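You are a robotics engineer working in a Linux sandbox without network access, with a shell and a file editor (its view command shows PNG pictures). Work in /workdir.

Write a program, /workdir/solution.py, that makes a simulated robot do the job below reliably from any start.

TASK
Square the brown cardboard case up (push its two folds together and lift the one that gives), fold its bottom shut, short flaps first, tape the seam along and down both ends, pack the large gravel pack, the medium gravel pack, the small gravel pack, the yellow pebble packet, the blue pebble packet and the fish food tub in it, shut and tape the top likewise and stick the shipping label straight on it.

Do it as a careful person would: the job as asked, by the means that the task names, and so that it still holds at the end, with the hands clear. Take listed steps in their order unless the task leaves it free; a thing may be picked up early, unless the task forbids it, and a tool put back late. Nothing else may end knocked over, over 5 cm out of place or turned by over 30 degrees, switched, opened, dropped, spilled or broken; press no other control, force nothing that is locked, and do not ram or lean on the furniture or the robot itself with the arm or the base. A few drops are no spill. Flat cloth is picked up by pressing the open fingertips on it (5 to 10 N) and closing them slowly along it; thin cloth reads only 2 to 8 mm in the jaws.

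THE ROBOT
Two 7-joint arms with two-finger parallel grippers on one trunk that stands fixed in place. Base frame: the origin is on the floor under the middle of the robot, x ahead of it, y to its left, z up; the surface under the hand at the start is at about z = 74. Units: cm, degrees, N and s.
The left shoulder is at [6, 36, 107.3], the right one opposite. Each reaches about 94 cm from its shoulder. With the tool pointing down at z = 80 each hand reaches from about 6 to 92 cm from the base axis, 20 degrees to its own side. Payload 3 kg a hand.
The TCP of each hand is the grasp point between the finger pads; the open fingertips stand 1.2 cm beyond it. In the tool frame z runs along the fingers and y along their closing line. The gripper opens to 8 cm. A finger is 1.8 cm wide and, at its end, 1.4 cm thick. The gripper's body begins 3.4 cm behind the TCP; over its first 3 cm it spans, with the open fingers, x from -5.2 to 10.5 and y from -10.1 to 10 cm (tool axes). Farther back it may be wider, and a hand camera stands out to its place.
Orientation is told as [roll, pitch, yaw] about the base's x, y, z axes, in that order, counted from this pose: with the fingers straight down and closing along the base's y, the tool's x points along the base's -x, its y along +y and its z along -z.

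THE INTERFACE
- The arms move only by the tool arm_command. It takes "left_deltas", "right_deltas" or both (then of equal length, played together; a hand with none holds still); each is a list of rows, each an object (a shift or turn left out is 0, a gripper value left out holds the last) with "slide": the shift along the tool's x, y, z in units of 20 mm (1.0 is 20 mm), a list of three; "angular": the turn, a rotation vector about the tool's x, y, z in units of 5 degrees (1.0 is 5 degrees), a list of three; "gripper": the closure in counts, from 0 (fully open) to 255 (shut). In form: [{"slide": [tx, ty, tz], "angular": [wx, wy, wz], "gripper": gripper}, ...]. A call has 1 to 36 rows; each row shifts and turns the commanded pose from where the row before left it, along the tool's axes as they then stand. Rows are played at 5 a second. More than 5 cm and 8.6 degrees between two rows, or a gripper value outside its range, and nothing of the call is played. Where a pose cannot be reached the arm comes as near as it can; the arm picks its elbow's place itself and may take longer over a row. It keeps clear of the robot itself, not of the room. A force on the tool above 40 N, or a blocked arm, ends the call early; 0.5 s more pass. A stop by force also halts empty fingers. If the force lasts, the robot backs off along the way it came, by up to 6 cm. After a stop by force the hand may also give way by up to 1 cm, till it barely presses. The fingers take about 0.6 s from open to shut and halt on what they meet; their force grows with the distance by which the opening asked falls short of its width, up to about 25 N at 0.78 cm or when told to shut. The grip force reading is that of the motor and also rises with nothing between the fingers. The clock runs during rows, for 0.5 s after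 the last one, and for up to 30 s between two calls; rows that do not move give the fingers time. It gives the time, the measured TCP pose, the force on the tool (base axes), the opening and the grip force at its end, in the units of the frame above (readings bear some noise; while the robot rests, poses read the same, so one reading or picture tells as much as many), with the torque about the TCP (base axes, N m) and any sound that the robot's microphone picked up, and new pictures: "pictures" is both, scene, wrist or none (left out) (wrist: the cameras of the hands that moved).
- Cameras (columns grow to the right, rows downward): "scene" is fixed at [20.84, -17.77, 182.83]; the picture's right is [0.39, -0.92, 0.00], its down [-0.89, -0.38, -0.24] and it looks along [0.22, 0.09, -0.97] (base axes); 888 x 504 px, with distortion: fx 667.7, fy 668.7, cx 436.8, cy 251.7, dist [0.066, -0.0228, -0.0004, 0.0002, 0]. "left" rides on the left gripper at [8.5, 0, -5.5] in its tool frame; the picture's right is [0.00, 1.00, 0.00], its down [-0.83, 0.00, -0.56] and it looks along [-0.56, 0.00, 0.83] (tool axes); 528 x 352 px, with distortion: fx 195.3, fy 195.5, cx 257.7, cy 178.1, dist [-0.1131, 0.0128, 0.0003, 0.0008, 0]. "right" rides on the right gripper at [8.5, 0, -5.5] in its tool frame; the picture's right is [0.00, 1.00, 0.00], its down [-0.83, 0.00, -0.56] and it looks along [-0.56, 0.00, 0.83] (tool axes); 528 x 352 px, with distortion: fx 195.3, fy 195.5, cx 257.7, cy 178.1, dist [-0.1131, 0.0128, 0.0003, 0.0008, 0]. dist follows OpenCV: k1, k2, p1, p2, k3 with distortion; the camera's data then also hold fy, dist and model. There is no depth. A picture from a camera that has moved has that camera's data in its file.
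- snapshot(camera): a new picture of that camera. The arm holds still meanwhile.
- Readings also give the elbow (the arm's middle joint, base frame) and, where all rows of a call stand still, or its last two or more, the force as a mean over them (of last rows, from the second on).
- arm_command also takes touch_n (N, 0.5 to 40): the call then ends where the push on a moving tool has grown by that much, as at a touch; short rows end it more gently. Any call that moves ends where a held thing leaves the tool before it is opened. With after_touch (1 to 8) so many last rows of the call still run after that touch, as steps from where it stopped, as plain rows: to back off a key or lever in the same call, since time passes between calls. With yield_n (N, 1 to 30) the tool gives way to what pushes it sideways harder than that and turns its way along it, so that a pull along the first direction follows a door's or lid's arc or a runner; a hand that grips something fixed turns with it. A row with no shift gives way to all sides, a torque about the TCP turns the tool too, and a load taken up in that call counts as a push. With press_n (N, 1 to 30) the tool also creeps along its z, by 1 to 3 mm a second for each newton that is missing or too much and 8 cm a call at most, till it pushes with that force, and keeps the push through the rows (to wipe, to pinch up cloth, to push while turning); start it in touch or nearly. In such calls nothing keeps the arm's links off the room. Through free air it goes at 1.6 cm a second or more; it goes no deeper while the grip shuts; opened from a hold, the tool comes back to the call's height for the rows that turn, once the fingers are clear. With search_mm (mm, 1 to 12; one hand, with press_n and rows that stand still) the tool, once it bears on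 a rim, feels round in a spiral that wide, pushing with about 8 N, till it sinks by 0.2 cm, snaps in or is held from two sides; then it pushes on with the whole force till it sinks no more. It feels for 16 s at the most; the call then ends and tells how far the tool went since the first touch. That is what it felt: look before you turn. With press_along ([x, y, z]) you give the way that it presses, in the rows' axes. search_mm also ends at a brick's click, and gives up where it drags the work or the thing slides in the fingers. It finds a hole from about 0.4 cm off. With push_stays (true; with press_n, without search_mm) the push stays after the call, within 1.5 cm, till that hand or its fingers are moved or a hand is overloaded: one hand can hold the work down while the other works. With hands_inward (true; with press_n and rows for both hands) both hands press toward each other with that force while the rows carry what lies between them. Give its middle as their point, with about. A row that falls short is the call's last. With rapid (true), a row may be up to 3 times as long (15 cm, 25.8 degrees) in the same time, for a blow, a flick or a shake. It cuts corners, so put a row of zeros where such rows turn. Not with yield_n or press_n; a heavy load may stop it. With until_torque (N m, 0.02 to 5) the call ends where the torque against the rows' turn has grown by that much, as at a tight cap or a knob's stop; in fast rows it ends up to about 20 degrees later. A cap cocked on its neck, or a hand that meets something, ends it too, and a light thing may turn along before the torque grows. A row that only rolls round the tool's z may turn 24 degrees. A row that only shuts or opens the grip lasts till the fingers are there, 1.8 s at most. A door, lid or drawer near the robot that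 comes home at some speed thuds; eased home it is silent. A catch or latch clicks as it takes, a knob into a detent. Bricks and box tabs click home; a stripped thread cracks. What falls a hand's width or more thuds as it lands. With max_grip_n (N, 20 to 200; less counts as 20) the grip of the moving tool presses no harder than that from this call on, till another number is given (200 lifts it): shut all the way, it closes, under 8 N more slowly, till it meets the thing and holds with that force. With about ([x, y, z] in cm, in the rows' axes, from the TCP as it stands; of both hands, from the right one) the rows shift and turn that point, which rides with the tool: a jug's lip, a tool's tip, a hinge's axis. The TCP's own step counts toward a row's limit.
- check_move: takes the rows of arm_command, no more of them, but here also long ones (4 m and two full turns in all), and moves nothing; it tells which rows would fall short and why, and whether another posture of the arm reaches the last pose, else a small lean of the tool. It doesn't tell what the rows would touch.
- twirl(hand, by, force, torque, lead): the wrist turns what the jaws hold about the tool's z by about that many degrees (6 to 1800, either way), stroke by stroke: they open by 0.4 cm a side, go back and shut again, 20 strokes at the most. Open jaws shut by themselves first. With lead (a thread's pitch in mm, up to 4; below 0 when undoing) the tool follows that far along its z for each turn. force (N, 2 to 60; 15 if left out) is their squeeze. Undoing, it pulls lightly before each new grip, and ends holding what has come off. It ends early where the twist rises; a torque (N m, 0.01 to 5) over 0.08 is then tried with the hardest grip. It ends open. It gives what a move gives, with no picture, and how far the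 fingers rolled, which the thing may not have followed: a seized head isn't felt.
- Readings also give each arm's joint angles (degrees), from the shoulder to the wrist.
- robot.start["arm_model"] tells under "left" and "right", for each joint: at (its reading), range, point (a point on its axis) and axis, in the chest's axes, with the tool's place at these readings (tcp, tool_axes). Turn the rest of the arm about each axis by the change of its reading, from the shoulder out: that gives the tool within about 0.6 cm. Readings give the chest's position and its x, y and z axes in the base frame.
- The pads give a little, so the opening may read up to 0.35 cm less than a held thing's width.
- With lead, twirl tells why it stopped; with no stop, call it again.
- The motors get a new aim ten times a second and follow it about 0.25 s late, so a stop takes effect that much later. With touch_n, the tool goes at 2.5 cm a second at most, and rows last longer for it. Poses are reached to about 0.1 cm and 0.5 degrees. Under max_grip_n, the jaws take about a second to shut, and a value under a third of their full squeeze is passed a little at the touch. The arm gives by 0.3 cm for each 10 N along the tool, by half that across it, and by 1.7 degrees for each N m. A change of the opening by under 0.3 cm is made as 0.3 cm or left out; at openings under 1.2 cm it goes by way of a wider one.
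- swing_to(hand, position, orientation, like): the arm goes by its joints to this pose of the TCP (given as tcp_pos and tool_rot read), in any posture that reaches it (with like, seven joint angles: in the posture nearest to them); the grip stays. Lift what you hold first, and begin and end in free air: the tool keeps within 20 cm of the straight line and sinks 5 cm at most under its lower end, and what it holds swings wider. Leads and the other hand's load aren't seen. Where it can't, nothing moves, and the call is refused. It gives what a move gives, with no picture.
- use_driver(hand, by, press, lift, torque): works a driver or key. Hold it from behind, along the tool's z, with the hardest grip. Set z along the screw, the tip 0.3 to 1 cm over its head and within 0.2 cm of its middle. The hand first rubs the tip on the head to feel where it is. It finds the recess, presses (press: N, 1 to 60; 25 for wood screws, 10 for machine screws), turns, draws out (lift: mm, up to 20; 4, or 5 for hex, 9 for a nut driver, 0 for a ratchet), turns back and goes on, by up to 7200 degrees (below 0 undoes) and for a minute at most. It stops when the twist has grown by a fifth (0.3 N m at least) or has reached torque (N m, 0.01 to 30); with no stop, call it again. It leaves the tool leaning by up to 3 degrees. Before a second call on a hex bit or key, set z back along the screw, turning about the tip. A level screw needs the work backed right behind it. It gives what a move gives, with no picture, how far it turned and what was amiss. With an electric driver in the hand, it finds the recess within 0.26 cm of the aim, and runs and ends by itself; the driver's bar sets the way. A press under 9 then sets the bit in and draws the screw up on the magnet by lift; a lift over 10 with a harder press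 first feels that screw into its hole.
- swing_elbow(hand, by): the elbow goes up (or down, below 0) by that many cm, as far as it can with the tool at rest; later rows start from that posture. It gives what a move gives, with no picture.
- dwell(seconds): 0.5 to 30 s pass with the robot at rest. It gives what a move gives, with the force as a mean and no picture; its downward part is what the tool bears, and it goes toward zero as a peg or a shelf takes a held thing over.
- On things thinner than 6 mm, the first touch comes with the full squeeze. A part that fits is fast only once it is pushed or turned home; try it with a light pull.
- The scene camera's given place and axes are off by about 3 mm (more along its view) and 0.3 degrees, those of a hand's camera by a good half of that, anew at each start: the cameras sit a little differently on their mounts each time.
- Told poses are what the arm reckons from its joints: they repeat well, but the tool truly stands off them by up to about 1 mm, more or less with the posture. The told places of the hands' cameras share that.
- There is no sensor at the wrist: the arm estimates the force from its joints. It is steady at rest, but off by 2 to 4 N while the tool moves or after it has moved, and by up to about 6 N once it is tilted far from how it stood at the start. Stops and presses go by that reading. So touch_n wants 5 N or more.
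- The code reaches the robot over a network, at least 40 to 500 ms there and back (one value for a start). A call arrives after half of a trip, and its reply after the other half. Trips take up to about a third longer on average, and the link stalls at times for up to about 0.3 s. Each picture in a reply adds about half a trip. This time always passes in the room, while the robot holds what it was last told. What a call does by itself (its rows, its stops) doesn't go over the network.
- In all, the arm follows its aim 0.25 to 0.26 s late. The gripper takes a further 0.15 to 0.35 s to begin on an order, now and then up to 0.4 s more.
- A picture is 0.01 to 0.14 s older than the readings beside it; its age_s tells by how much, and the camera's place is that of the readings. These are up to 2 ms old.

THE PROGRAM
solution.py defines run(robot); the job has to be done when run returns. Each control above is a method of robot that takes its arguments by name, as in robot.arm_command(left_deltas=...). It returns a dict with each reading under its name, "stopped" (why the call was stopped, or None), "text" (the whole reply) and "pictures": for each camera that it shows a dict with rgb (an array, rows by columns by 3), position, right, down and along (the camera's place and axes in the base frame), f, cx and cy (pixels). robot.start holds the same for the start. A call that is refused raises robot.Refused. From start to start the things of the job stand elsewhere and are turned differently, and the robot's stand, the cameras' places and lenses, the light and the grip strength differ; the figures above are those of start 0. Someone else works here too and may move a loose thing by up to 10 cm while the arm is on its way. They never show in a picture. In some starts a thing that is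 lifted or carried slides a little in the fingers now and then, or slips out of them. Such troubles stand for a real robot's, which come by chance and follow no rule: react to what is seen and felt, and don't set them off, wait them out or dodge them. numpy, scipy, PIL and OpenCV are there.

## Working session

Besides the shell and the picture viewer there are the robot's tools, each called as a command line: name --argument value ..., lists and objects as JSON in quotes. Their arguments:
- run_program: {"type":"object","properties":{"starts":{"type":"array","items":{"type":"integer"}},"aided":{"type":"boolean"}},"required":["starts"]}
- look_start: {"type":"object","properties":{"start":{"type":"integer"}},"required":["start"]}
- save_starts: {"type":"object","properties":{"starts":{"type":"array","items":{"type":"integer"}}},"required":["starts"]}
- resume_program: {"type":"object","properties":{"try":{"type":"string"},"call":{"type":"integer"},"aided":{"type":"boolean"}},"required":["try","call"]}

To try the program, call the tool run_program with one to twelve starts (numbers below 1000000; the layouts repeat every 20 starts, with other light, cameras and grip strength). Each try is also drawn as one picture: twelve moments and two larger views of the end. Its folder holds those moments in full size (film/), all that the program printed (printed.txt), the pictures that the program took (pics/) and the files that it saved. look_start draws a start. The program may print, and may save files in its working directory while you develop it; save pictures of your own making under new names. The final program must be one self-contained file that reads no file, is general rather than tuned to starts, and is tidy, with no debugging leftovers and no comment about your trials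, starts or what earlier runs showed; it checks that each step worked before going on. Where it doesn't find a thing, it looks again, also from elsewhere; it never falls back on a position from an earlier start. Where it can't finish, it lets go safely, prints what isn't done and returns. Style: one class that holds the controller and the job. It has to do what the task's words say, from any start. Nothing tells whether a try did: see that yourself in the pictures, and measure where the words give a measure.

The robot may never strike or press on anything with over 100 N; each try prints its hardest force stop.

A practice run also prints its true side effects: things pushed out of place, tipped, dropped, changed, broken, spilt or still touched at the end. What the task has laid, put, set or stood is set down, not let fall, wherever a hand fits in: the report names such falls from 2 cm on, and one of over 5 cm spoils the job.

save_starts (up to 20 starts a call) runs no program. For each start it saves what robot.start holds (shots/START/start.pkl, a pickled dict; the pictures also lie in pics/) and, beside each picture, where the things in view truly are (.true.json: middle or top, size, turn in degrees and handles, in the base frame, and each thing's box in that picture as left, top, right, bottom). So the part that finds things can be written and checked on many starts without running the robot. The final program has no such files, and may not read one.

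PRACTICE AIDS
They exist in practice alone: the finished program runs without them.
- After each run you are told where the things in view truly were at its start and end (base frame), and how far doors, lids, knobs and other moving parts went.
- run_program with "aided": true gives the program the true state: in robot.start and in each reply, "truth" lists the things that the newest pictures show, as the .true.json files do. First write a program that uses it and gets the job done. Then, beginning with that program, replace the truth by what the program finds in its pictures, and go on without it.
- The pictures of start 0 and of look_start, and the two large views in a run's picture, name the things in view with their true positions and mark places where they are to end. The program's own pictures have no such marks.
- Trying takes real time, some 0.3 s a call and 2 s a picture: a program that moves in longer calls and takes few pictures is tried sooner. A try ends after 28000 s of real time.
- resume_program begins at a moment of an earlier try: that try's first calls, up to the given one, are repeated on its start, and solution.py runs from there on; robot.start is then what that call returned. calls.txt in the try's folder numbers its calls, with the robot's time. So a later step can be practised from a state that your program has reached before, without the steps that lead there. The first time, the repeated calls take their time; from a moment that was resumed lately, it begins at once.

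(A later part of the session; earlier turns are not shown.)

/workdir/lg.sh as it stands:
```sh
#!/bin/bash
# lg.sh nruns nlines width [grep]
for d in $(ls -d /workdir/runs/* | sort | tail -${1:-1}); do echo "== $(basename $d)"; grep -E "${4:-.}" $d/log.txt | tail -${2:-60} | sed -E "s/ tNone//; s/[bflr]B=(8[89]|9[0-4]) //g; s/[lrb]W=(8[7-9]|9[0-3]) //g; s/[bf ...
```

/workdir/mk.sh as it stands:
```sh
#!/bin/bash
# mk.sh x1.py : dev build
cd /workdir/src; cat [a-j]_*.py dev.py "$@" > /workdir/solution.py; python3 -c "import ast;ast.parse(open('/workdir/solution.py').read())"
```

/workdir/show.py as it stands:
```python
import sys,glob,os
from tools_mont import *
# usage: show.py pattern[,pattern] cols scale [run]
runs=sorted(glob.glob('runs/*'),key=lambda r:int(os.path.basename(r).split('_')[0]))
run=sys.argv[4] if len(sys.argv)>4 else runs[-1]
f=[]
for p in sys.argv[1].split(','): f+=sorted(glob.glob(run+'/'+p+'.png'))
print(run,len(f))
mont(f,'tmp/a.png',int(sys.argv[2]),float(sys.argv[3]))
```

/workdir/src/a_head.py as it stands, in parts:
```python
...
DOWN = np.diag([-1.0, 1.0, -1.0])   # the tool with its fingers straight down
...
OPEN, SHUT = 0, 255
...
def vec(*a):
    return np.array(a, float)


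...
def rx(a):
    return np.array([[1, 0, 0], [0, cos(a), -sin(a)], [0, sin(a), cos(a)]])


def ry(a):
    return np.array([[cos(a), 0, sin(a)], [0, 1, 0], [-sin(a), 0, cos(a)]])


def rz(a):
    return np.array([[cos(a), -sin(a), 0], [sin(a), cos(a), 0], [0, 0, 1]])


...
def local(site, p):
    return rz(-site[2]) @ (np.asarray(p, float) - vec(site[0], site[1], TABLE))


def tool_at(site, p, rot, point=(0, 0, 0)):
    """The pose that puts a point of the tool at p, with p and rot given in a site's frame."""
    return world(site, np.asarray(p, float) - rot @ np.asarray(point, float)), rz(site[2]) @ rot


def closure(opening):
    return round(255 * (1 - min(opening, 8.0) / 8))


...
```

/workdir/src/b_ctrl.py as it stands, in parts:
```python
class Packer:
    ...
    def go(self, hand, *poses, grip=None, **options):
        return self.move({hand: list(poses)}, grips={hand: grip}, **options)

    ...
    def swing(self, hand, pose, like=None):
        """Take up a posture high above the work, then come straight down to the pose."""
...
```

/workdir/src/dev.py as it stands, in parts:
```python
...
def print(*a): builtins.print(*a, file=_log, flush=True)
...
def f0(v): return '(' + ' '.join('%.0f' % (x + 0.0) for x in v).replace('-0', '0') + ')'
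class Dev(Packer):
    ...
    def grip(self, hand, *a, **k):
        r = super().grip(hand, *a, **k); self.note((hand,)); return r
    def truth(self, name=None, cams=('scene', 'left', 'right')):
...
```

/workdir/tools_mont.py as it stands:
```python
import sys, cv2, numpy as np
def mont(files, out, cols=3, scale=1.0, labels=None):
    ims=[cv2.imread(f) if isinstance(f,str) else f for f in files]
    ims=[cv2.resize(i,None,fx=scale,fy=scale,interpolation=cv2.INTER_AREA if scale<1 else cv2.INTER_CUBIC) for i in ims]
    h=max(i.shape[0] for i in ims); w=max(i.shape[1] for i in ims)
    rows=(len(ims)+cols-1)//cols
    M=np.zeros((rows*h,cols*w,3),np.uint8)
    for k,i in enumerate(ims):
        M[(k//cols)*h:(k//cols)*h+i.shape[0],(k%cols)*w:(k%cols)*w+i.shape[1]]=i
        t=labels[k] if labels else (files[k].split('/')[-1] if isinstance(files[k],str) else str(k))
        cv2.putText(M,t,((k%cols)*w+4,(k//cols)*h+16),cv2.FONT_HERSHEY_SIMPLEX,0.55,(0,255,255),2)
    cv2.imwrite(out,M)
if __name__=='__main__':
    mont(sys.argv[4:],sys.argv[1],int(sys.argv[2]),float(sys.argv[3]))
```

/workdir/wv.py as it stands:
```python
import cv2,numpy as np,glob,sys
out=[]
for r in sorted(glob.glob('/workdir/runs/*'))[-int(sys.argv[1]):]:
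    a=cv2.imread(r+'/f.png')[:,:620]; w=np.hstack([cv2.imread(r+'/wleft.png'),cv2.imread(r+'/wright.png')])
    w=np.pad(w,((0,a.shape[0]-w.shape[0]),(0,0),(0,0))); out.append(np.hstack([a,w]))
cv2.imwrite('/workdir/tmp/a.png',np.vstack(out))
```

```bash
cd /workdir && ./lg.sh 1 100 150; python3 wv.py 1
```

```text
== 065_start6
main:610 R(59.3 -42.4 115.9) F(1 2 1) bT=90 fT=89 lT=90 rT=90 
main:610 R(64.0 -57.0 108.0) F(1 0 0) bT=90 fT=89 lT=90 rT=90 
main:611 R(64.0 -56.9 108.0) F(2 0 -1) bT=90 fT=89 lT=90 rT=90 
  truth None t=659 bT=90 fT=89 lT=90 rT=90
take_gun:429 R(64.0 -56.9 116.0) F(1 0 0) bT=90 fT=89 lT=90 rT=90 
take_gun:429 R(56.8 -59.7 102.1) F(1 -1 0) bT=90 fT=89 lT=90 rT=90 
take_gun:430 R(59.6 -59.4 80.7) F(1 -1 0) bT=90 fT=89 lT=90 rT=90 
take_gun:431 R(61.0 -59.2 77.1) F(0 0 4) bT=90 fT=89 lT=90 rT=90 
take_gun:433 R(61.0 -59.2 77.0) F(1 -2 2) w2.21 bT=90 fT=89 lT=90 rT=90 
take_gun:435 R(61.1 -59.1 79.9) F(2 -3 -5) w2.21 bT=90 fT=89 lT=90 rT=90 
take_gun:436 R(61.1 -59.0 106.9) F(2 -2 -6) w2.21 bT=90 fT=89 lT=90 rT=90 
tape_seam:468 R(52.5 -44.2 106.6) F(0 1 -4) w2.21 bT=90 fT=89 lT=90 rT=90 
tape_seam:469 R(52.6 -30.2 103.1) F(-1 2 -2) w2.21 bT=90 fT=89 lT=90 rT=90 
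tape_seam:470 R(52.6 -30.2 101.5) F(-1 3 3) w2.21 bT=90 fT=90 lT=90 rT=90  heard: rip
tape_seam:471 R(52.5 -34.2 101.4) F(-1 5 4) w2.21 bT=90 fT=90 lT=90 rT=90  heard: rip
tape_seam:472 R(52.5 -34.2 111.6) F(-1 2 -5) w2.21 bT=90 fT=90 lT=90 rT=90  heard: snap
tape_seam:473 R(52.4 -42.2 107.5) F(-1 2 -5) w2.21 bT=90 fT=90 lT=90 rT=90 
tape_seam:474 L(45.7 -12.8 86.3) F(-1 -1 -1) bT=90 fT=90 lT=90 rT=90 
tape_seam:475 L(45.6 -12.9 85.7) F(-1 0 6) bT=90 fT=90 lT=90 rT=90 
tape_seam:477 R(52.5 -5.0 97.4) F(-1 2 -5) w2.21 bT=90 fT=90 lT=90 rT=90 
tape_seam:478 R(52.5 -7.6 97.5) F(-1 7 -4) w2.23 bT=90 fT=90 lT=90 rT=90  heard: rip
tape_seam:479 R(52.5 -8.6 99.2) F(0 5 -4) w2.26 bT=90 fT=90 lT=90 rT=90  heard: rip
tape_seam:480 R(52.5 -11.8 100.8) F(0 7 -5) w2.23 bT=90 fT=90 lT=90 rT=90  heard: rip
tape_seam:481 R(52.5 -16.0 101.2) F(-1 6 -2) w2.21 bT=90 fT=90 lT=90 rT=90  heard: rip
tape_seam:483 R(52.4 -21.6 100.7) F(-1 3 2) w2.21 bT=90 fT=90 lT=90 rT=90  heard: rip
tape_seam:483 R(52.5 -29.6 100.7) F(-1 3 1) w2.21 bT=90 fT=90 lT=90 rT=90  heard: rip, rip
tape_seam:483 R(52.4 -37.5 100.7) F(-2 3 3) w2.21 bT=90 fT=90 lT=90 rT=90  heard: rip, rip
tape_seam:483 R(52.4 -41.5 100.7) F(-1 4 4) w2.21 bT=90 fT=90 lT=90 rT=90  heard: rip
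tape_seam:484 R(52.3 -51.5 90.3) F(-1 4 -3) w2.21 bT=90 fT=90 lT=90 rT=90 
tape_seam:485 R(52.3 -50.6 90.3) F(-2 -5 -2) w2.28 bT=90 fT=90 lT=90 rT=90  heard: rip
tape_seam:487 R(52.4 -50.6 88.8) F(-3 -3 -3) w2.28 bT=90 fT=90 lT=90 rT=90  heard: rip
tape_seam:487 R(52.3 -50.6 87.3) F(-2 -5 -3) w2.28 bT=90 fT=90 lT=90 rT=90  heard: rip
tape_seam:487 R(52.3 -50.6 86.3) F(-2 -2 -3) w2.28 bT=90 fT=90 lT=90 rT=90  heard: snap, rip
tape_seam:488 R(52.4 -45.2 108.5) F(-1 3 -3) w2.28 bT=90 fT=90 lT=90 rT=90  heard: snap
tape_seam:489 L(45.7 -12.8 96.2) F(-2 0 0) bT=90 fT=90 lT=90 rT=90 
return_gu:439 R(61.0 -59.1 81.7) F(2 -1 -5) w2.26 bT=90 fT=90 lT=90 rT=90 
return_gu:440 R(60.9 -59.2 77.0) F(2 -2 -1) w2.26 bT=90 fT=90 lT=90 rT=90 touch
return_gu:441 R(60.9 -59.1 77.0) F(3 -1 1) bT=90 fT=90 lT=90 rT=90 
return_gu:442 R(59.0 -59.3 82.5) F(0 -2 0) bT=90 fT=90 lT=90 rT=90 
return_gu:443 R(56.8 -59.7 102.0) F(2 -2 0) bT=90 fT=90 lT=90 rT=90 
  truth None t=751 bT=90 fT=90 lT=90 rT=90
(np.float64(52.6), np.float64(-21.099999999999998), -0.46962701968965415)
  truth f t=782 bT=90 rT=90 rW=89
```

View /workdir/tmp/a.png

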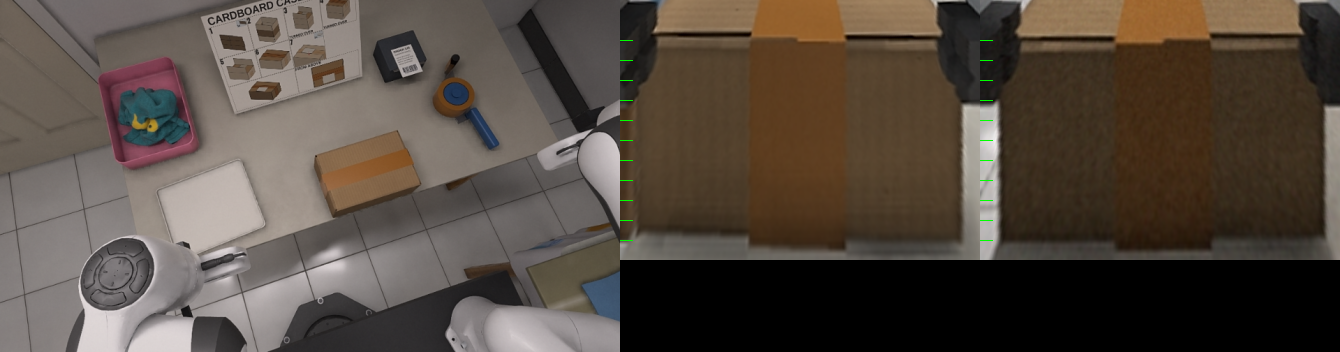

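```bash
cd /workdir
tail -1 runs/065_start6/calls.txt; cat > src/x10.py <<'E'
def main(b):
    b.show = ('label',)
    b.swing('right', (vec(66, -45, 104), ry(-50) @ DOWN)); b.grip('right', OPEN)
    b.go('right', (vec(70, -45, 86), ry(-70) @ DOWN)); print(f0(b.reply['right_joint angles']))
    T = b.truth('a', ('right',)); print(T.get('label'), T.get('labelfeeder'))
    b.go('right', (vec(70, -45, 104), ry(-50) @ DOWN))
    b.swing('right', (vec(76, -45, 104), ry(-20) @ rz(180) @ DOWN), [-10, 10, 0, 120, 0, 60, -180]); print(f0(b.reply['right_joint angles']))
    b.go('right', (vec(73, -45, 88), ry(-20) @ rz(180) @ DOWN))
    b.truth('b', ('right',))
    b.go('right', (vec(73, -45, 104), ry(-20) @ rz(180) @ DOWN))
    b.swing('right', (vec(79, -55, 104), rz(-90) @ DOWN)); print(f0(b.reply['right_joint angles']))
    b.go('right', (vec(79, -51, 100), rz(90) @ DOWN))
    b.go('right', (vec(79, -51, 86), rz(90) @ ry(10) @ DOWN))
    b.truth('c', ('right',))
E
./mk.sh x10.py; python3 - <<'E'
import cv2
im=cv2.imread('/workdir/start0/pics/000_scene.png'); cv2.imwrite('/workdir/tmp/b.png',im)
E
```

```text
388 782.2 s snapshot
```

resume_program --try "065_start6" --call 388 --aided true

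```text
start 6: the program ran to its end; ended at 790 s after 7 calls; force stops 0; side effects: none; picture: runs/066_start6/film.png
truly, at the start (base frame, cm): brown cardboard case middle [64.0, -10.0, 74.1], turned -90.0 degrees; large gravel pack middle [63.3, 14.9, 76.3], turned 2.0 degrees; brown cardboard case inside top [59.5, -10.0, 82.3], turned -90.0 degrees; medium gravel pack middle [62.7, 23.2, 76.0], turned 5.0 degrees; small gravel pack middle [62.0, 31.4, 75.8], turned 8.0 degrees; yellow pebble packet middle [52.6, 14.1, 75.7], turned 6.0 degrees; blue pebble packet middle [52.0, 22.3, 75.7], turned 1.0 degrees; fish food tub middle [51.4, 30.6, 76.3], turned 4.0 degrees; shipping label middle [81.5, -45.0, 81.5], turned -90.0 degrees; brown cardboard case back bottom flap middle [55.0, -26.0, 75.0], turned to 0.0 degrees (shut 90.0, open 0.0); brown cardboard case back wall middle [64.0, -26.0, 75.0], turned to 178.0 degrees (shut 90.0, open 0.0); brown cardboard case front bottom flap middle [55.0, -10.0, 74.1], turned to 0.0 degrees (shut 90.0, open 0.0); order tray middle [58.2, 22.8, 74.6], turned 4.0 degrees; brown cardboard case back top flap middle [73.1, -26.0, 75.0], turned to 0.0 degrees (shut 90.0, open 0.0); brown cardboard case left bottom flap middle [55.3, -6.0, 74.8], turned to 0.0 degrees (shut 90.0, open 0.0); brown cardboard case left wall middle [64.0, -6.0, 74.8], turned to 2.0 degrees (shut 90.0, open 0.0)
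truly, at the end (base frame, cm): brown cardboard case middle [60.8, -21.0, 79.1], turned -90.0 degrees; shipping label middle [81.5, -45.0, 81.5], turned -90.0 degrees; blue tape gun middle [64.0, -57.0, 76.9], turned 7.0 degrees; label feeder middle [85.0, -45.0, 77.7], turned -90.0 degrees; brown cardboard case right wall middle [52.5, -33.3, 79.1], turned to 88.9 degrees (shut 90.0, open 0.0); brown cardboard case right top flap middle [52.5, -29.2, 83.8], turned to 89.7 degrees (shut 90.0, open 0.0); brown cardboard case front top flap middle [56.7, -21.0, 84.1], turned to 89.9 degrees (shut 90.0, open 0.0); brown cardboard case back top flap middle [48.5, -21.2, 84.1], turned to 90.0 degrees (shut 90.0, open 0.0); brown cardboard case back wall middle [44.4, -21.2, 79.1], turned to 91.1 degrees (shut 90.0, open 0.0); brown cardboard case left top flap middle [52.7, -13.0, 83.8], turned to 89.7 degrees (shut 90.0, open 0.0); brown cardboard case left wall middle [52.7, -8.9, 79.1], turned to 88.9 degrees (shut 90.0, open 0.0); cardboard case leaflet middle [94.0, -12.0, 87.3], turned -90.0 degrees
truly, parts that move: brown cardboard case back bottom flap turns from 90 (shut) to 0 (open) degrees: 0 at the start, 0 to 0 on the way, 0 at the end; brown cardboard case back wall turns from 90 (shut) to 0 (open) degrees: 178 at the start, 91.1 to 178 on the way, 91.1 at the end; brown cardboard case front bottom flap turns from 90 (shut) to 0 (open) degrees: 0 at the start, 0 to 0 on the way, 0 at the end; brown cardboard case back top flap turns from 90 (shut) to 0 (open) degrees: 0 at the start, 0 to 90.3 on the way, 90 at the end; brown cardboard case left bottom flap turns from 90 (shut) to 0 (open) degrees: 0 at the start, 0 to 0 on the way, 0 at the end; brown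 cardboard case left wall turns from 90 (shut) to 0 (open) degrees: 2 at the start, 2 to 88.9 on the way, 88.9 at the end; brown cardboard case left top flap turns from 90 (shut) to 0 (open) degrees: 89.7 at the start, 89.7 to 90 on the way, 89.7 at the end; brown cardboard case front top flap turns from 90 (shut) to 0 (open) degrees: 89.4 at the start, 89.3 to 90 on the way, 89.9 at the end
```

```bash
cd /workdir && ./lg.sh 1 100 400; python3 show.py a,b,c 3 1.0
```

```text
== 066_start6
main:610 R(66.0 -44.9 104.0) F(2 -3 0) bT=90 fT=90 lT=90 rT=90 label(81.5 -45.0 81.5) y-90 t0 
main:610 R(66.0 -45.0 104.0) F(1 -3 0) bT=90 fT=90 lT=90 rT=90 label(81.5 -45.0 81.5) y-90 t0 
main:611 L(36.0 22.0 116.0) F(0 -2 1) R(69.5 -45.0 88.0) F(0 -3 -1) bT=90 fT=90 lT=90 rT=90 label(81.5 -45.0 81.5) y-90 t0 TROUBLE the right hand fell short of its aim
    q (24 -42 1 143 0 79 25) (26 31 -35 124 164 41 -154) []
ABORT the right hand fell short of its aim
  truth abort t=790 bT=90 fT=90 lT=90 rT=90 label(81.5 -45.0 81.5) y-90 t0
runs/066_start6 0Traceback (most recent call last):
  File "/workdir/show.py", line 9, in <module>
    mont(f,'tmp/a.png',int(sys.argv[2]),float(sys.argv[3]))
    ~~~~^^^^^^^^^^^^^^^^^^^^^^^^^^^^^^^^^^^^^^^^^^^^^^^^^^^
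  File "/workdir/tools_mont.py", line 5, in mont
    h=max(i.shape[0] for i in ims); w=max(i.shape[1] for i in ims)
ValueError: max() iterable argument is empty
```

View /workdir/tmp/a.png

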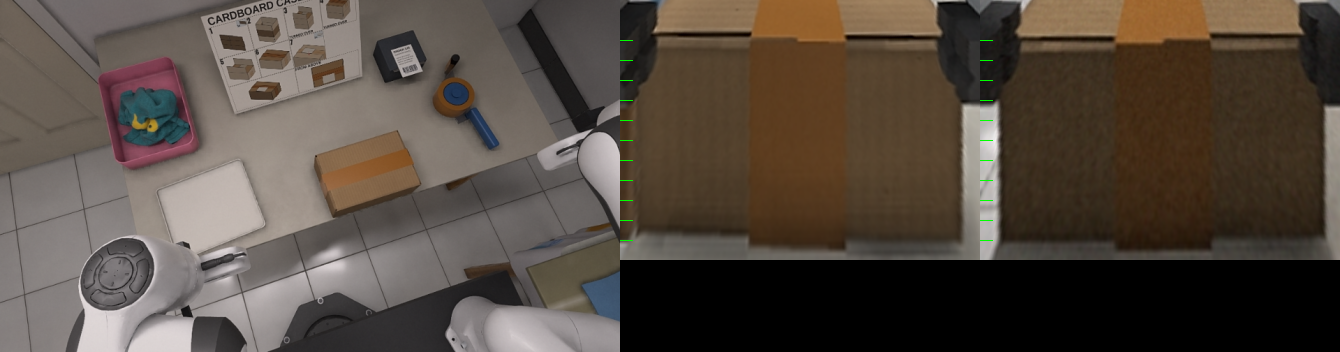

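View /workdir/tmp/b.png

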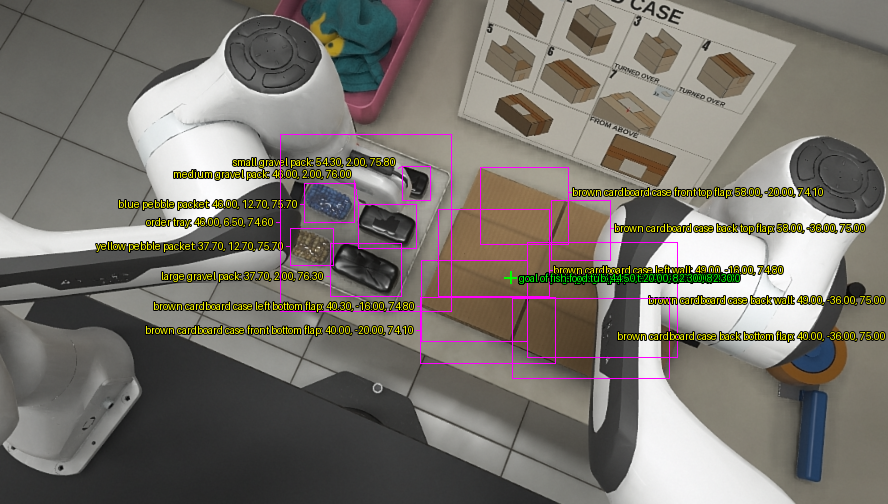

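```bash
cd /workdir && cat > src/x10.py <<'E'
def pinch(lab, back, up=0, a=45): return tool_at(lab, (-4.8 + back, 0, 7.5 + up), ry(a - 90) @ rz(-90) @ DOWN)
def main(b):
    b.show = ('label',); b.state = lambda T: str([T['label'].get(k) for k in ('centre', 'yaw', 'tilt', 'foot_top_z')]) if 'label' in T else ''
    lab = (81.5, -45, 0)
    b.swing('right', (vec(80, -22, 102), ry(-45) @ rz(180) @ DOWN), [0, 30, 0, 100, 0, 60, -180]); b.grip('right', OPEN)
    b.truth('l', ('right',))
    b.swing('right', pinch(lab, -4, 15), [-10, 10, 0, 120, 0, 20, 90]); print(f0(b.reply['right_joint angles']))
    b.go('right', pinch(lab, -4, 4))
    b.truth('a', ('right',))
    b.go('right', pinch(lab, -3, 0.5), step=1)
    b.truth('b', ('right',))
    b.go('right', pinch(lab, 0.8, 0.0), step=0.5)
    b.truth('c', ('right',))
    for i, w in enumerate((4, 2, 0)):
        b.grip('right', closure(w)); b.truth('d%d' % i, ('right',))
    for i, k in enumerate((-1, -4, -8, -12)):
        b.go('right', pinch(lab, k, 0.5 - k * 0.3), step=0.5); b.truth('e%d' % i, ('right',))
    b.truth('f')
E
./mk.sh x10.py
```

```text
(no output)
```

resume_program --try "065_start6" --call 388 --aided true

```text
start 6: the program ran to its end; ended at 817 s after 30 calls; force stops 0; side effects: order label is still touched; picture: runs/067_start6/film.png
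truly, at the start (base frame, cm): brown cardboard case middle [64.0, -10.0, 74.1], turned -90.0 degrees; large gravel pack middle [63.3, 14.9, 76.3], turned 2.0 degrees; brown cardboard case inside top [59.5, -10.0, 82.3], turned -90.0 degrees; medium gravel pack middle [62.7, 23.2, 76.0], turned 5.0 degrees; small gravel pack middle [62.0, 31.4, 75.8], turned 8.0 degrees; yellow pebble packet middle [52.6, 14.1, 75.7], turned 6.0 degrees; blue pebble packet middle [52.0, 22.3, 75.7], turned 1.0 degrees; fish food tub middle [51.4, 30.6, 76.3], turned 4.0 degrees; shipping label middle [81.5, -45.0, 81.5], turned -90.0 degrees; brown cardboard case back bottom flap middle [55.0, -26.0, 75.0], turned to 0.0 degrees (shut 90.0, open 0.0); brown cardboard case back wall middle [64.0, -26.0, 75.0], turned to 178.0 degrees (shut 90.0, open 0.0); brown cardboard case front bottom flap middle [55.0, -10.0, 74.1], turned to 0.0 degrees (shut 90.0, open 0.0); order tray middle [58.2, 22.8, 74.6], turned 4.0 degrees; brown cardboard case back top flap middle [73.1, -26.0, 75.0], turned to 0.0 degrees (shut 90.0, open 0.0); brown cardboard case left bottom flap middle [55.3, -6.0, 74.8], turned to 0.0 degrees (shut 90.0, open 0.0); brown cardboard case left wall middle [64.0, -6.0, 74.8], turned to 2.0 degrees (shut 90.0, open 0.0)
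truly, at the end (base frame, cm): brown cardboard case middle [60.8, -21.0, 79.1], turned -90.0 degrees; shipping label middle [67.8, -45.1, 82.0], turned -90.0 degrees; blue tape gun middle [64.0, -57.0, 76.9], turned 7.0 degrees; brown cardboard case right wall middle [52.5, -33.3, 79.1], turned to 88.9 degrees (shut 90.0, open 0.0); brown cardboard case right top flap middle [52.5, -29.2, 83.8], turned to 89.7 degrees (shut 90.0, open 0.0); label feeder middle [85.0, -45.0, 77.7], turned -90.0 degrees; brown cardboard case front top flap middle [56.7, -21.0, 84.1], turned to 89.9 degrees (shut 90.0, open 0.0); brown cardboard case back top flap middle [48.5, -21.2, 84.1], turned to 90.0 degrees (shut 90.0, open 0.0); brown cardboard case back wall middle [44.4, -21.2, 79.1], turned to 91.1 degrees (shut 90.0, open 0.0); brown cardboard case left top flap middle [52.7, -13.0, 83.8], turned to 89.7 degrees (shut 90.0, open 0.0); brown cardboard case left wall middle [52.7, -8.9, 79.1], turned to 88.9 degrees (shut 90.0, open 0.0); cardboard case leaflet middle [94.0, -12.0, 87.3], turned -90.0 degrees
truly, parts that move: brown cardboard case back bottom flap turns from 90 (shut) to 0 (open) degrees: 0 at the start, 0 to 0 on the way, 0 at the end; brown cardboard case back wall turns from 90 (shut) to 0 (open) degrees: 178 at the start, 91.1 to 178 on the way, 91.1 at the end; brown cardboard case front bottom flap turns from 90 (shut) to 0 (open) degrees: 0 at the start, 0 to 0 on the way, 0 at the end; brown cardboard case back top flap turns from 90 (shut) to 0 (open) degrees: 0 at the start, 0 to 90 on the way, 90 at the end; brown cardboard case left bottom flap turns from 90 (shut) to 0 (open) degrees: 0 at the start, 0 to 0 on the way, 0 at the end; brown cardboard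 case left wall turns from 90 (shut) to 0 (open) degrees: 2 at the start, 2 to 88.9 on the way, 88.9 at the end; brown cardboard case right top flap turns from 90 (shut) to 0 (open) degrees: 89.7 at the start, 89.7 to 89.7 on the way, 89.7 at the end; brown cardboard case right wall turns from 90 (shut) to 0 (open) degrees: 88.9 at the start, 88.9 to 88.9 on the way, 88.9 at the end
```

```bash
cd /workdir && ./lg.sh 1 100 400 | grep -v truth; python3 show.py l,a,b,c,d?,e? 4 0.8
```

```text
== 067_start6
main:612 R(79.9 -22.0 102.0) F(0 -3 0) [[81.5, -45.0, 81.5], -90.0, 0, [81.4, 81.6]] 
main:612 R(79.9 -22.0 102.0) F(0 -3 0) [[81.5, -45.0, 81.5], -90.0, 0, [81.4, 81.6]] 
main:614 R(79.9 -22.0 116.0) F(0 -3 -1) [[81.5, -45.0, 81.5], -90.0, 0, [81.4, 81.6]] 
main:614 R(72.7 -45.0 96.6) F(-1 -2 0) [[81.5, -45.0, 81.5], -90.0, 0, [81.4, 81.6]] 
(-34 26 35 123 40 -13 38)
main:615 R(72.7 -45.0 85.6) F(0 -2 1) [[81.5, -45.0, 81.5], -90.0, 0, [81.4, 81.6]] 
main:617 R(73.7 -44.9 82.0) F(2 -1 0) [[81.5, -45.0, 81.5], -90.0, 0, [81.4, 81.6]] 
main:619 R(77.5 -45.0 81.6) F(0 -3 0) [[81.5, -45.0, 81.5], -90.0, 0, [81.4, 81.6]] 
main:622 R(77.5 -45.0 81.6) F(1 -3 0) w4.01 [[81.5, -45.0, 81.5], -90.0, 0, [81.4, 81.6]] 
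main:622 R(77.5 -44.9 81.7) F(2 -1 4) w2.09 [[81.5, -45.0, 81.5], -90.0, 0, [81.4, 81.6]] 
main:622 R(77.4 -44.9 82.5) F(-5 -2 16) w0.89 [[81.6, -45.0, 82.0], -90.0, 0, [81.5, 82.4]] 
main:624 R(75.7 -44.9 82.3) F(1 -1 0) [[78.8, -45.0, 82.5], -90.0, 53, [79.9, 85.1]] 
main:624 R(72.8 -45.0 83.2) F(1 -2 0) [[77.0, -45.0, 82.0], -90.0, 6, [80.9, 83.2]] 
main:624 R(68.7 -45.0 84.4) F(0 -2 -1) [[71.8, -45.0, 80.7], -90.0, 51, [77.0, 84.4]] 
main:624 R(64.7 -45.0 85.7) F(2 -2 0) [[67.8, -45.1, 82.0], -90.0, 52, [78.2, 85.7]] 
runs/067_start6 11
```

```bash
cd /workdir && python3 - <<'E'
import cv2,numpy as np
r='runs/067_start6/'
ims=[np.rot90(cv2.imread(r+n+'.png')[:300,110:410],1) for n in 'b c d1 d2 e0 e1 e2 e3'.split()]
ims=[cv2.resize(i,None,fx=1.25,fy=1.25,interpolation=cv2.INTER_CUBIC) for i in ims]
cv2.imwrite('tmp/a.png',np.vstack([np.hstack(ims[:4]),np.hstack(ims[4:])]))
cv2.imwrite('tmp/b.png',cv2.resize(cv2.imread(r+'l.png')[:220,100:500],None,fx=2,fy=2,interpolation=cv2.INTER_CUBIC))
E
```

```text
(no output)
```

View /workdir/tmp/a.png

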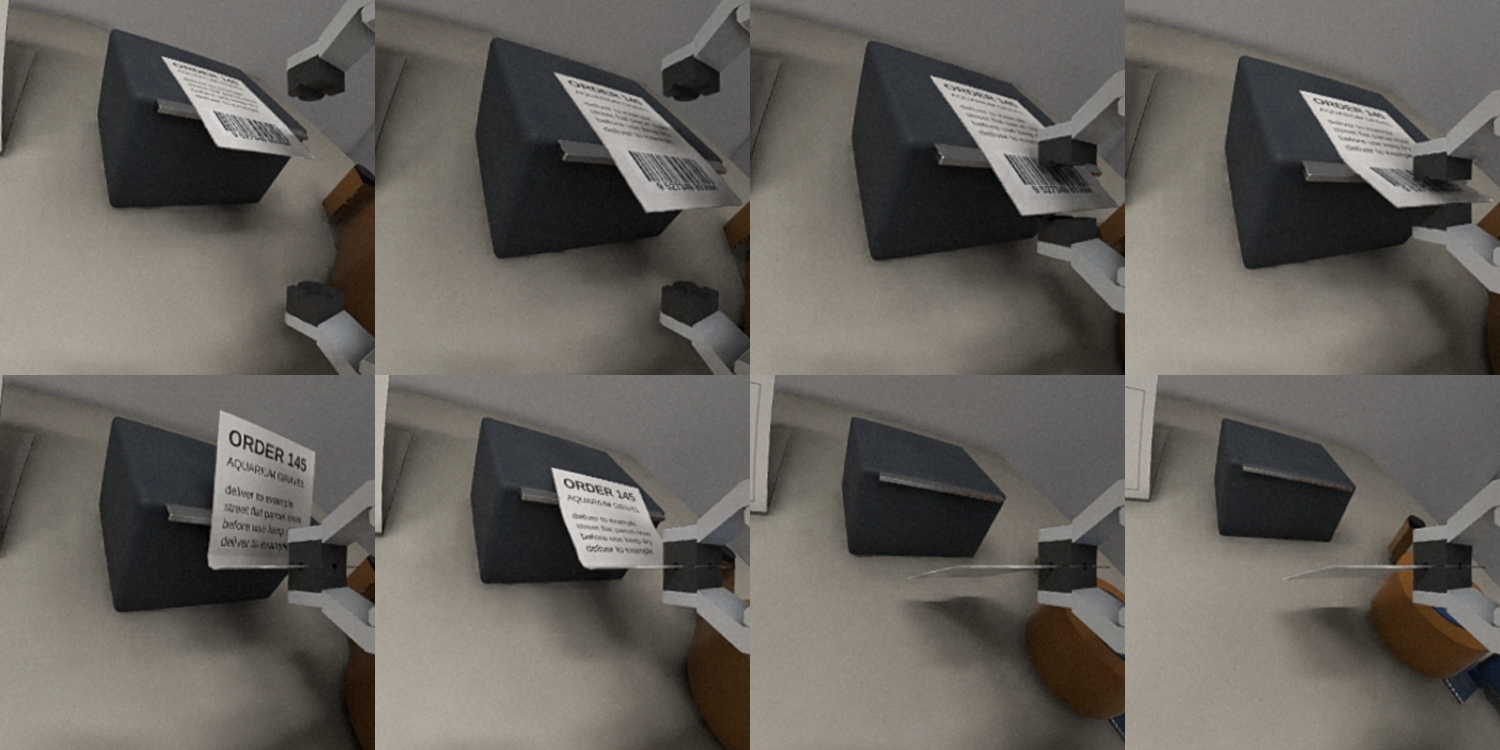

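View /workdir/tmp/b.png

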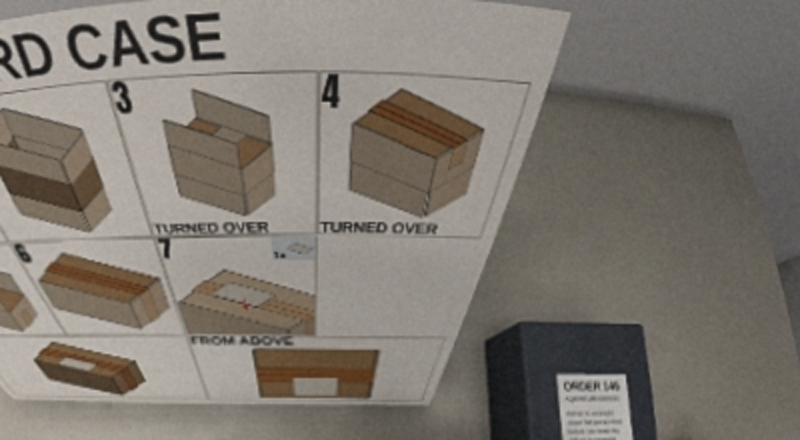

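```bash
cd /workdir && cat > src/x10.py <<'E'
def pinch(lab, back, up=0, a=45): return tool_at(lab, (-4.8 + back, 0, 7.5 + up), ry(a - 90) @ rz(-90) @ DOWN)
def main(b):
    b.show = ('label',); b.state = lambda T: str([T['label'].get(k) for k in ('centre', 'yaw', 'tilt', 'foot_top_z')]) if 'label' in T else ''
    lab = (81.5, -45, 0); site = (52.6, -21.1, -0.5)
    b.swing('right', pinch(lab, -4, 15), [-34, 26, 35, 123, 40, -13, 38]); b.grip('right', OPEN)
    b.go('right', pinch(lab, -3, 1.3), grip=closure(4))
    b.go('right', pinch(lab, 1.1, 1.3), step=0.7)
    b.grip('right', SHUT); b.truth('a', ('right',))
    for i, (k, u) in enumerate(((1.4, 2.5), (2, 5), (2, 9), (-4, 14))):
        b.go('right', pinch(lab, k, u), step=0.5); b.truth('b%d' % i, ('right',))
    def lay(y, z, a): return tool_at(site, (-4.15, y, 10.3 + z), rx(90 - a) @ DOWN)
    b.go('right', lay(-1.3, 16, 45)); b.go('right', lay(-1.3, 9, 45)); b.truth('c', ('right',)); print(f0(b.reply['right_joint angles']))
    for i, (y, z, a) in enumerate(((-1.3, 7, 45), (-1.9, 6, 48), (-2.5, 4.5, 53), (-3.0, 3, 60), (-3.2, 2.0, 70), (-2.8, 1.8, 80), (-2.4, 1.4, 90))):
        b.go('right', lay(y, z, a), step=0.4, turn=3); b.truth('d%d' % i, ('right',))
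    b.go('right', lay(-2.4, 1.1, 90), step=0.2); b.truth('d8', ('right',))
    b.go('right', lay(-2.4, 1.8, 90), step=0.2)
    b.grip('right', closure(2)); b.truth('e0', ('right',))
    b.grip('right', OPEN); b.truth('e1', ('right',))
    b.go('right', lay(-2.4, 10, 90), step=1); b.truth('e2', ('right',))
    b.truth('f')
E
./mk.sh x10.py; cat > lv.py <<'E'
import cv2,numpy as np,glob,sys
r=sorted(glob.glob('/workdir/runs/*'))[-1]; ims=[]
for p in sys.argv[1].split(','):
    for f in sorted(glob.glob(r+'/'+p+'.png')):
        im=cv2.imread(f)[60:300,130:400].copy(); cv2.putText(im,f.split('/')[-1][:-4],(3,14),0,.5,(0,255,255),1); ims.append(im)
n=6
while len(ims)%n: ims.append(ims[0]*0)
cv2.imwrite('/workdir/tmp/a.png',np.vstack([np.hstack(ims[i:i+n]) for i in range(0,len(ims),n)]))
E
```

```text
(no output)
```

resume_program --try "065_start6" --call 388 --aided true

```text
start 6: the program ran to its end; ended at 817 s after 32 calls; force stops 1, the hardest at 61 N; side effects: order label is still touched; picture: runs/068_start6/film.png
truly, at the start (base frame, cm): brown cardboard case middle [64.0, -10.0, 74.1], turned -90.0 degrees; large gravel pack middle [63.3, 14.9, 76.3], turned 2.0 degrees; brown cardboard case inside top [59.5, -10.0, 82.3], turned -90.0 degrees; medium gravel pack middle [62.7, 23.2, 76.0], turned 5.0 degrees; small gravel pack middle [62.0, 31.4, 75.8], turned 8.0 degrees; yellow pebble packet middle [52.6, 14.1, 75.7], turned 6.0 degrees; blue pebble packet middle [52.0, 22.3, 75.7], turned 1.0 degrees; fish food tub middle [51.4, 30.6, 76.3], turned 4.0 degrees; shipping label middle [81.5, -45.0, 81.5], turned -90.0 degrees; brown cardboard case back bottom flap middle [55.0, -26.0, 75.0], turned to 0.0 degrees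 (shut 90.0, open 0.0); brown cardboard case back wall middle [64.0, -26.0, 75.0], turned to 178.0 degrees (shut 90.0, open 0.0); brown cardboard case front bottom flap middle [55.0, -10.0, 74.1], turned to 0.0 degrees (shut 90.0, open 0.0); order tray middle [58.2, 22.8, 74.6], turned 4.0 degrees; brown cardboard case back top flap middle [73.1, -26.0, 75.0], turned to 0.0 degrees (shut 90.0, open 0.0); brown cardboard case left bottom flap middle [55.3, -6.0, 74.8], turned to 0.0 degrees (shut 90.0, open 0.0); brown cardboard case left wall middle [64.0, -6.0, 74.8], turned to 2.0 degrees (shut 90.0, open 0.0)
truly, at the end (base frame, cm): brown cardboard case middle [60.7, -21.2, 79.1], turned -90.0 degrees; shipping label middle [48.5, -20.2, 85.9], turned 0.0 degrees; brown cardboard case back top flap middle [48.4, -21.5, 84.1], turned to 90.0 degrees (shut 90.0, open 0.0); brown cardboard case right top flap middle [52.4, -29.4, 83.8], turned to 89.7 degrees (shut 90.0, open 0.0); brown cardboard case front top flap middle [56.6, -21.2, 84.1], turned to 89.9 degrees (shut 90.0, open 0.0); brown cardboard case back wall middle [44.4, -21.5, 79.1], turned to 91.1 degrees (shut 90.0, open 0.0); brown cardboard case left top flap middle [52.6, -13.2, 83.8], turned to 89.7 degrees (shut 90.0, open 0.0); brown cardboard case right wall middle [52.5, -33.5, 79.1], turned to 88.9 degrees (shut 90.0, open 0.0); brown cardboard case left wall middle [52.5, -9.2, 79.1], turned to 88.9 degrees (shut 90.0, open 0.0); blue tape gun middle [64.0, -57.0, 76.9], turned 7.0 degrees; label feeder middle [85.0, -45.0, 77.7], turned -90.0 degrees
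truly, parts that move: brown cardboard case back bottom flap turns from 90 (shut) to 0 (open) degrees: 0 at the start, 0 to 0 on the way, 0 at the end; brown cardboard case back wall turns from 90 (shut) to 0 (open) degrees: 178 at the start, 91.1 to 178 on the way, 91.1 at the end; brown cardboard case front bottom flap turns from 90 (shut) to 0 (open) degrees: 0 at the start, 0 to 0 on the way, 0 at the end; brown cardboard case back top flap turns from 90 (shut) to 0 (open) degrees: 0 at the start, 0 to 90 on the way, 90 at the end; brown cardboard case left bottom flap turns from 90 (shut) to 0 (open) degrees: 0 at the start, 0 to 0 on the way, 0 at the end; brown cardboard case left wall turns from 90 (shut) to 0 (open) degrees: 2 at the start, 2 to 88.9 on the way, 88.9 at the end; brown cardboard case right top flap turns from 90 (shut) to 0 (open) degrees: 89.7 at the start, 89.7 to 89.7 on the way, 89.7 at the end; brown cardboard case right wall turns from 90 (shut) to 0 (open) degrees: 88.9 at the start, 88.9 to 88.9 on the way, 88.9 at the end
```

```bash
cd /workdir && ./lg.sh 1 100 400 | grep -v truth; python3 lv.py a,b?,c,d?,e?
```

```text
== 068_start6
main:612 R(72.7 -45.1 96.5) F(-1 -3 -1) [[81.5, -45.0, 81.5], -90.0, 0, [81.4, 81.6]] 
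main:612 R(72.7 -45.0 96.5) F(0 -2 0) [[81.5, -45.0, 81.5], -90.0, 0, [81.4, 81.6]] 
main:613 R(73.7 -45.0 82.8) F(0 -3 0) w4.01 [[81.5, -45.0, 81.5], -90.0, 0, [81.4, 81.6]] 
main:614 R(77.8 -45.0 82.7) F(-1 -2 0) w4.01 [[81.5, -45.0, 81.5], -90.0, 0, [81.4, 81.6]] 
main:615 R(78.0 -44.9 83.4) F(5 -2 8) [[81.1, -45.0, 83.7], -90.0, 45, [81.5, 86.0]] 
main:617 R(78.1 -45.1 84.0) F(0 -2 0) [[82.0, -45.1, 82.9], -90.0, 8, [81.5, 84.3]] 
main:617 R(78.7 -45.0 86.5) F(1 -2 -2) [[82.3, -45.0, 84.2], -90.0, 32, [81.5, 86.8]] 
main:617 R(78.7 -45.0 90.4) F(1 -2 1) [[81.4, -45.0, 87.0], -90.0, 51, [83.3, 90.7]] 
main:617 R(72.7 -45.0 95.5) F(0 -4 0) [[75.4, -45.0, 92.1], -90.0, 52, [88.4, 95.8]] 
main:619 R(48.5 -22.3 100.3) F(0 -1 -1) [[48.5, -19.5, 96.9], 0.0, 51, [93.2, 100.6]] 
main:619 R(48.5 -22.4 93.3) F(0 0 2) [[48.5, -19.6, 89.9], 0.0, 52, [86.2, 93.6]] 
(-89 44 89 152 3 27 -2)
main:621 R(48.5 -22.3 91.3) F(0 2 2) [[48.5, -19.5, 87.9], 0.0, 51, [84.3, 91.6]] 
main:621 R(48.6 -23.0 90.3) F(2 0 2) [[48.6, -19.7, 87.4], 0.0, 41, [84.3, 90.6]] 
main:621 R(48.5 -23.5 88.8) F(1 0 1) [[48.5, -19.8, 86.7], 0.0, 29, [84.3, 89.2]] 
main:621 R(48.5 -24.0 87.3) F(0 3 0) [[48.6, -20.2, 86.0], 0.0, 8, [84.3, 87.7]] 
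main:621 R(48.5 -23.9 86.9) F(-5 8 20) w0.10 [[48.5, -20.3, 85.8], 0.0, 1, [84.3, 87.4]] 
main:621 L(36.0 22.0 116.0) F(-1 0 -3) R(48.7 -23.7 87.0) F(1 0 4) [[48.5, -20.2, 85.9], 0.0, 0, [84.3, 87.5]] TROUBLE stopped in row 4 (right hand): the force on the tool passed its limit at 61 N (the readings are from after the stop)
    q (24 -42 1 143 0 79 25) (-58 13 69 150 -2 23 12) []
ABORT stopped in row 4 (right hand): the force on the tool passed its limit at 61 N (the readings are from after the stop)
```

View /workdir/tmp/a.png

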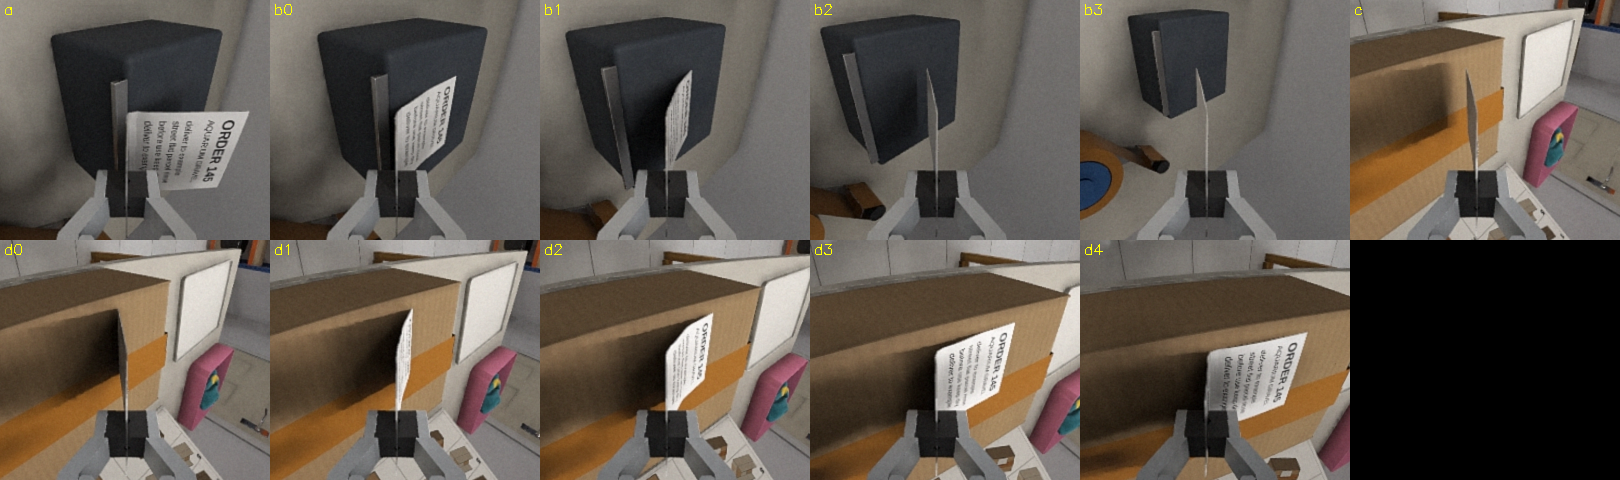

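```bash
cd /workdir && cat > src/x10.py <<'E'
def pinch(lab, back, up=0, a=45): return tool_at(lab, (-4.8 + back, 0, 7.5 + up), ry(a - 90) @ rz(-90) @ DOWN)
def main(b):
    b.show = ('label',); b.state = lambda T: str([T['label'].get(k) for k in ('centre', 'yaw', 'tilt', 'foot_top_z')]) if 'label' in T else ''
    lab = (81.5, -45, 0); site = (52.6, -21.1, -0.5)
    b.swing('right', pinch(lab, -4, 15), [-34, 26, 35, 123, 40, -13, 38]); b.grip('right', OPEN)
    b.go('right', pinch(lab, -3, 1.7), grip=closure(4))
    b.go('right', pinch(lab, 1.6, 1.7), step=0.7)
    b.grip('right', SHUT); b.truth('a', ('right',))
    b.go('right', *[pinch(lab, k, u) for k, u in ((1.9, 3), (2.5, 5), (2.5, 9), (-4, 14))], step=0.8)
    def lay(y, z, a): return tool_at(site, (-4.15, y, 10.3 + z), rx(90 - a) @ DOWN)
    b.go('right', lay(-1.3, 16, 45)); b.go('right', lay(-1.3, 9, 45)); b.truth('c', ('right',)); print(f0(b.reply['right_joint angles']))
    b.go('right', *[lay(*p) for p in ((-1.3, 7, 45), (-1.9, 6, 48), (-2.5, 4.5, 53), (-2.9, 3.2, 60))], step=0.5, turn=3); b.truth('d0', ('right',))
    b.go('right', lay(-2.9, 1.5, 60), step=0.15, touch_n=6); b.truth('d1', ('right',))
    p = local(site, b.aim['right'][0]); y, z = p[1], p[2] - 10.3
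    for i, w in enumerate((1, 2, 4)):
        b.go('right', lay(y, z + 0.25 * w, 60), grip=closure(w)); b.truth('e%d' % i, ('right',))
    for i, k in enumerate((1, 2, 4)):
        b.go('right', lay(y - k, z + 1 + 0.3 * k, 60), step=0.4); b.truth('g%d' % i, ('right',))
    b.go('right', lay(y - 6, z + 8, 60), step=1); b.truth('h', ('right',))
    b.truth('f')
E
./mk.sh x10.py
```

```text
(no output)
```

resume_program --try "065_start6" --call 388 --aided true

```text
start 6: the program ran to its end; ended at 819 s after 32 calls; force stops 0; side effects: none; picture: runs/069_start6/film.png
truly, at the start (base frame, cm): brown cardboard case middle [64.0, -10.0, 74.1], turned -90.0 degrees; large gravel pack middle [63.3, 14.9, 76.3], turned 2.0 degrees; brown cardboard case inside top [59.5, -10.0, 82.3], turned -90.0 degrees; medium gravel pack middle [62.7, 23.2, 76.0], turned 5.0 degrees; small gravel pack middle [62.0, 31.4, 75.8], turned 8.0 degrees; yellow pebble packet middle [52.6, 14.1, 75.7], turned 6.0 degrees; blue pebble packet middle [52.0, 22.3, 75.7], turned 1.0 degrees; fish food tub middle [51.4, 30.6, 76.3], turned 4.0 degrees; shipping label middle [81.5, -45.0, 81.5], turned -90.0 degrees; brown cardboard case back bottom flap middle [55.0, -26.0, 75.0], turned to 0.0 degrees (shut 90.0, open 0.0); brown cardboard case back wall middle [64.0, -26.0, 75.0], turned to 178.0 degrees (shut 90.0, open 0.0); brown cardboard case front bottom flap middle [55.0, -10.0, 74.1], turned to 0.0 degrees (shut 90.0, open 0.0); order tray middle [58.2, 22.8, 74.6], turned 4.0 degrees; brown cardboard case back top flap middle [73.1, -26.0, 75.0], turned to 0.0 degrees (shut 90.0, open 0.0); brown cardboard case left bottom flap middle [55.3, -6.0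, 74.8], turned to 0.0 degrees (shut 90.0, open 0.0); brown cardboard case left wall middle [64.0, -6.0, 74.8], turned to 2.0 degrees (shut 90.0, open 0.0)
truly, at the end (base frame, cm): brown cardboard case middle [60.6, -21.2, 79.1], turned -90.0 degrees; shipping label middle [48.4, -21.0, 84.3], turned 0.0 degrees; brown cardboard case right top flap middle [52.4, -29.4, 83.8], turned to 89.7 degrees (shut 90.0, open 0.0); brown cardboard case back top flap middle [48.4, -21.5, 84.1], turned to 90.0 degrees (shut 90.0, open 0.0); brown cardboard case front top flap middle [56.6, -21.2, 84.1], turned to 89.9 degrees (shut 90.0, open 0.0); brown cardboard case right wall middle [52.5, -33.5, 79.1], turned to 88.9 degrees (shut 90.0, open 0.0); brown cardboard case back wall middle [44.3, -21.5, 79.1], turned to 91.1 degrees (shut 90.0, open 0.0); brown cardboard case left top flap middle [52.5, -13.2, 83.8], turned to 89.7 degrees (shut 90.0, open 0.0); brown cardboard case left wall middle [52.4, -9.2, 79.1], turned to 88.9 degrees (shut 90.0, open 0.0); blue tape gun middle [64.0, -57.0, 76.9], turned 7.0 degrees; label feeder middle [85.0, -45.0, 77.7], turned -90.0 degrees
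truly, parts that move: brown cardboard case back bottom flap turns from 90 (shut) to 0 (open) degrees: 0 at the start, 0 to 0 on the way, 0 at the end; brown cardboard case back wall turns from 90 (shut) to 0 (open) degrees: 178 at the start, 91.1 to 178 on the way, 91.1 at the end; brown cardboard case front bottom flap turns from 90 (shut) to 0 (open) degrees: 0 at the start, 0 to 0 on the way, 0 at the end; brown cardboard case back top flap turns from 90 (shut) to 0 (open) degrees: 0 at the start, 0 to 90 on the way, 90 at the end; brown cardboard case left bottom flap turns from 90 (shut) to 0 (open) degrees: 0 at the start, 0 to 0 on the way, 0 at the end; brown cardboard case left wall turns from 90 (shut) to 0 (open) degrees: 2 at the start, 2 to 88.9 on the way, 88.9 at the end; brown cardboard case right top flap turns from 90 (shut) to 0 (open) degrees: 89.7 at the start, 89.7 to 89.7 on the way, 89.7 at the end; brown cardboard case right wall turns from 90 (shut) to 0 (open) degrees: 88.9 at the start, 88.9 to 88.9 on the way, 88.9 at the end
```

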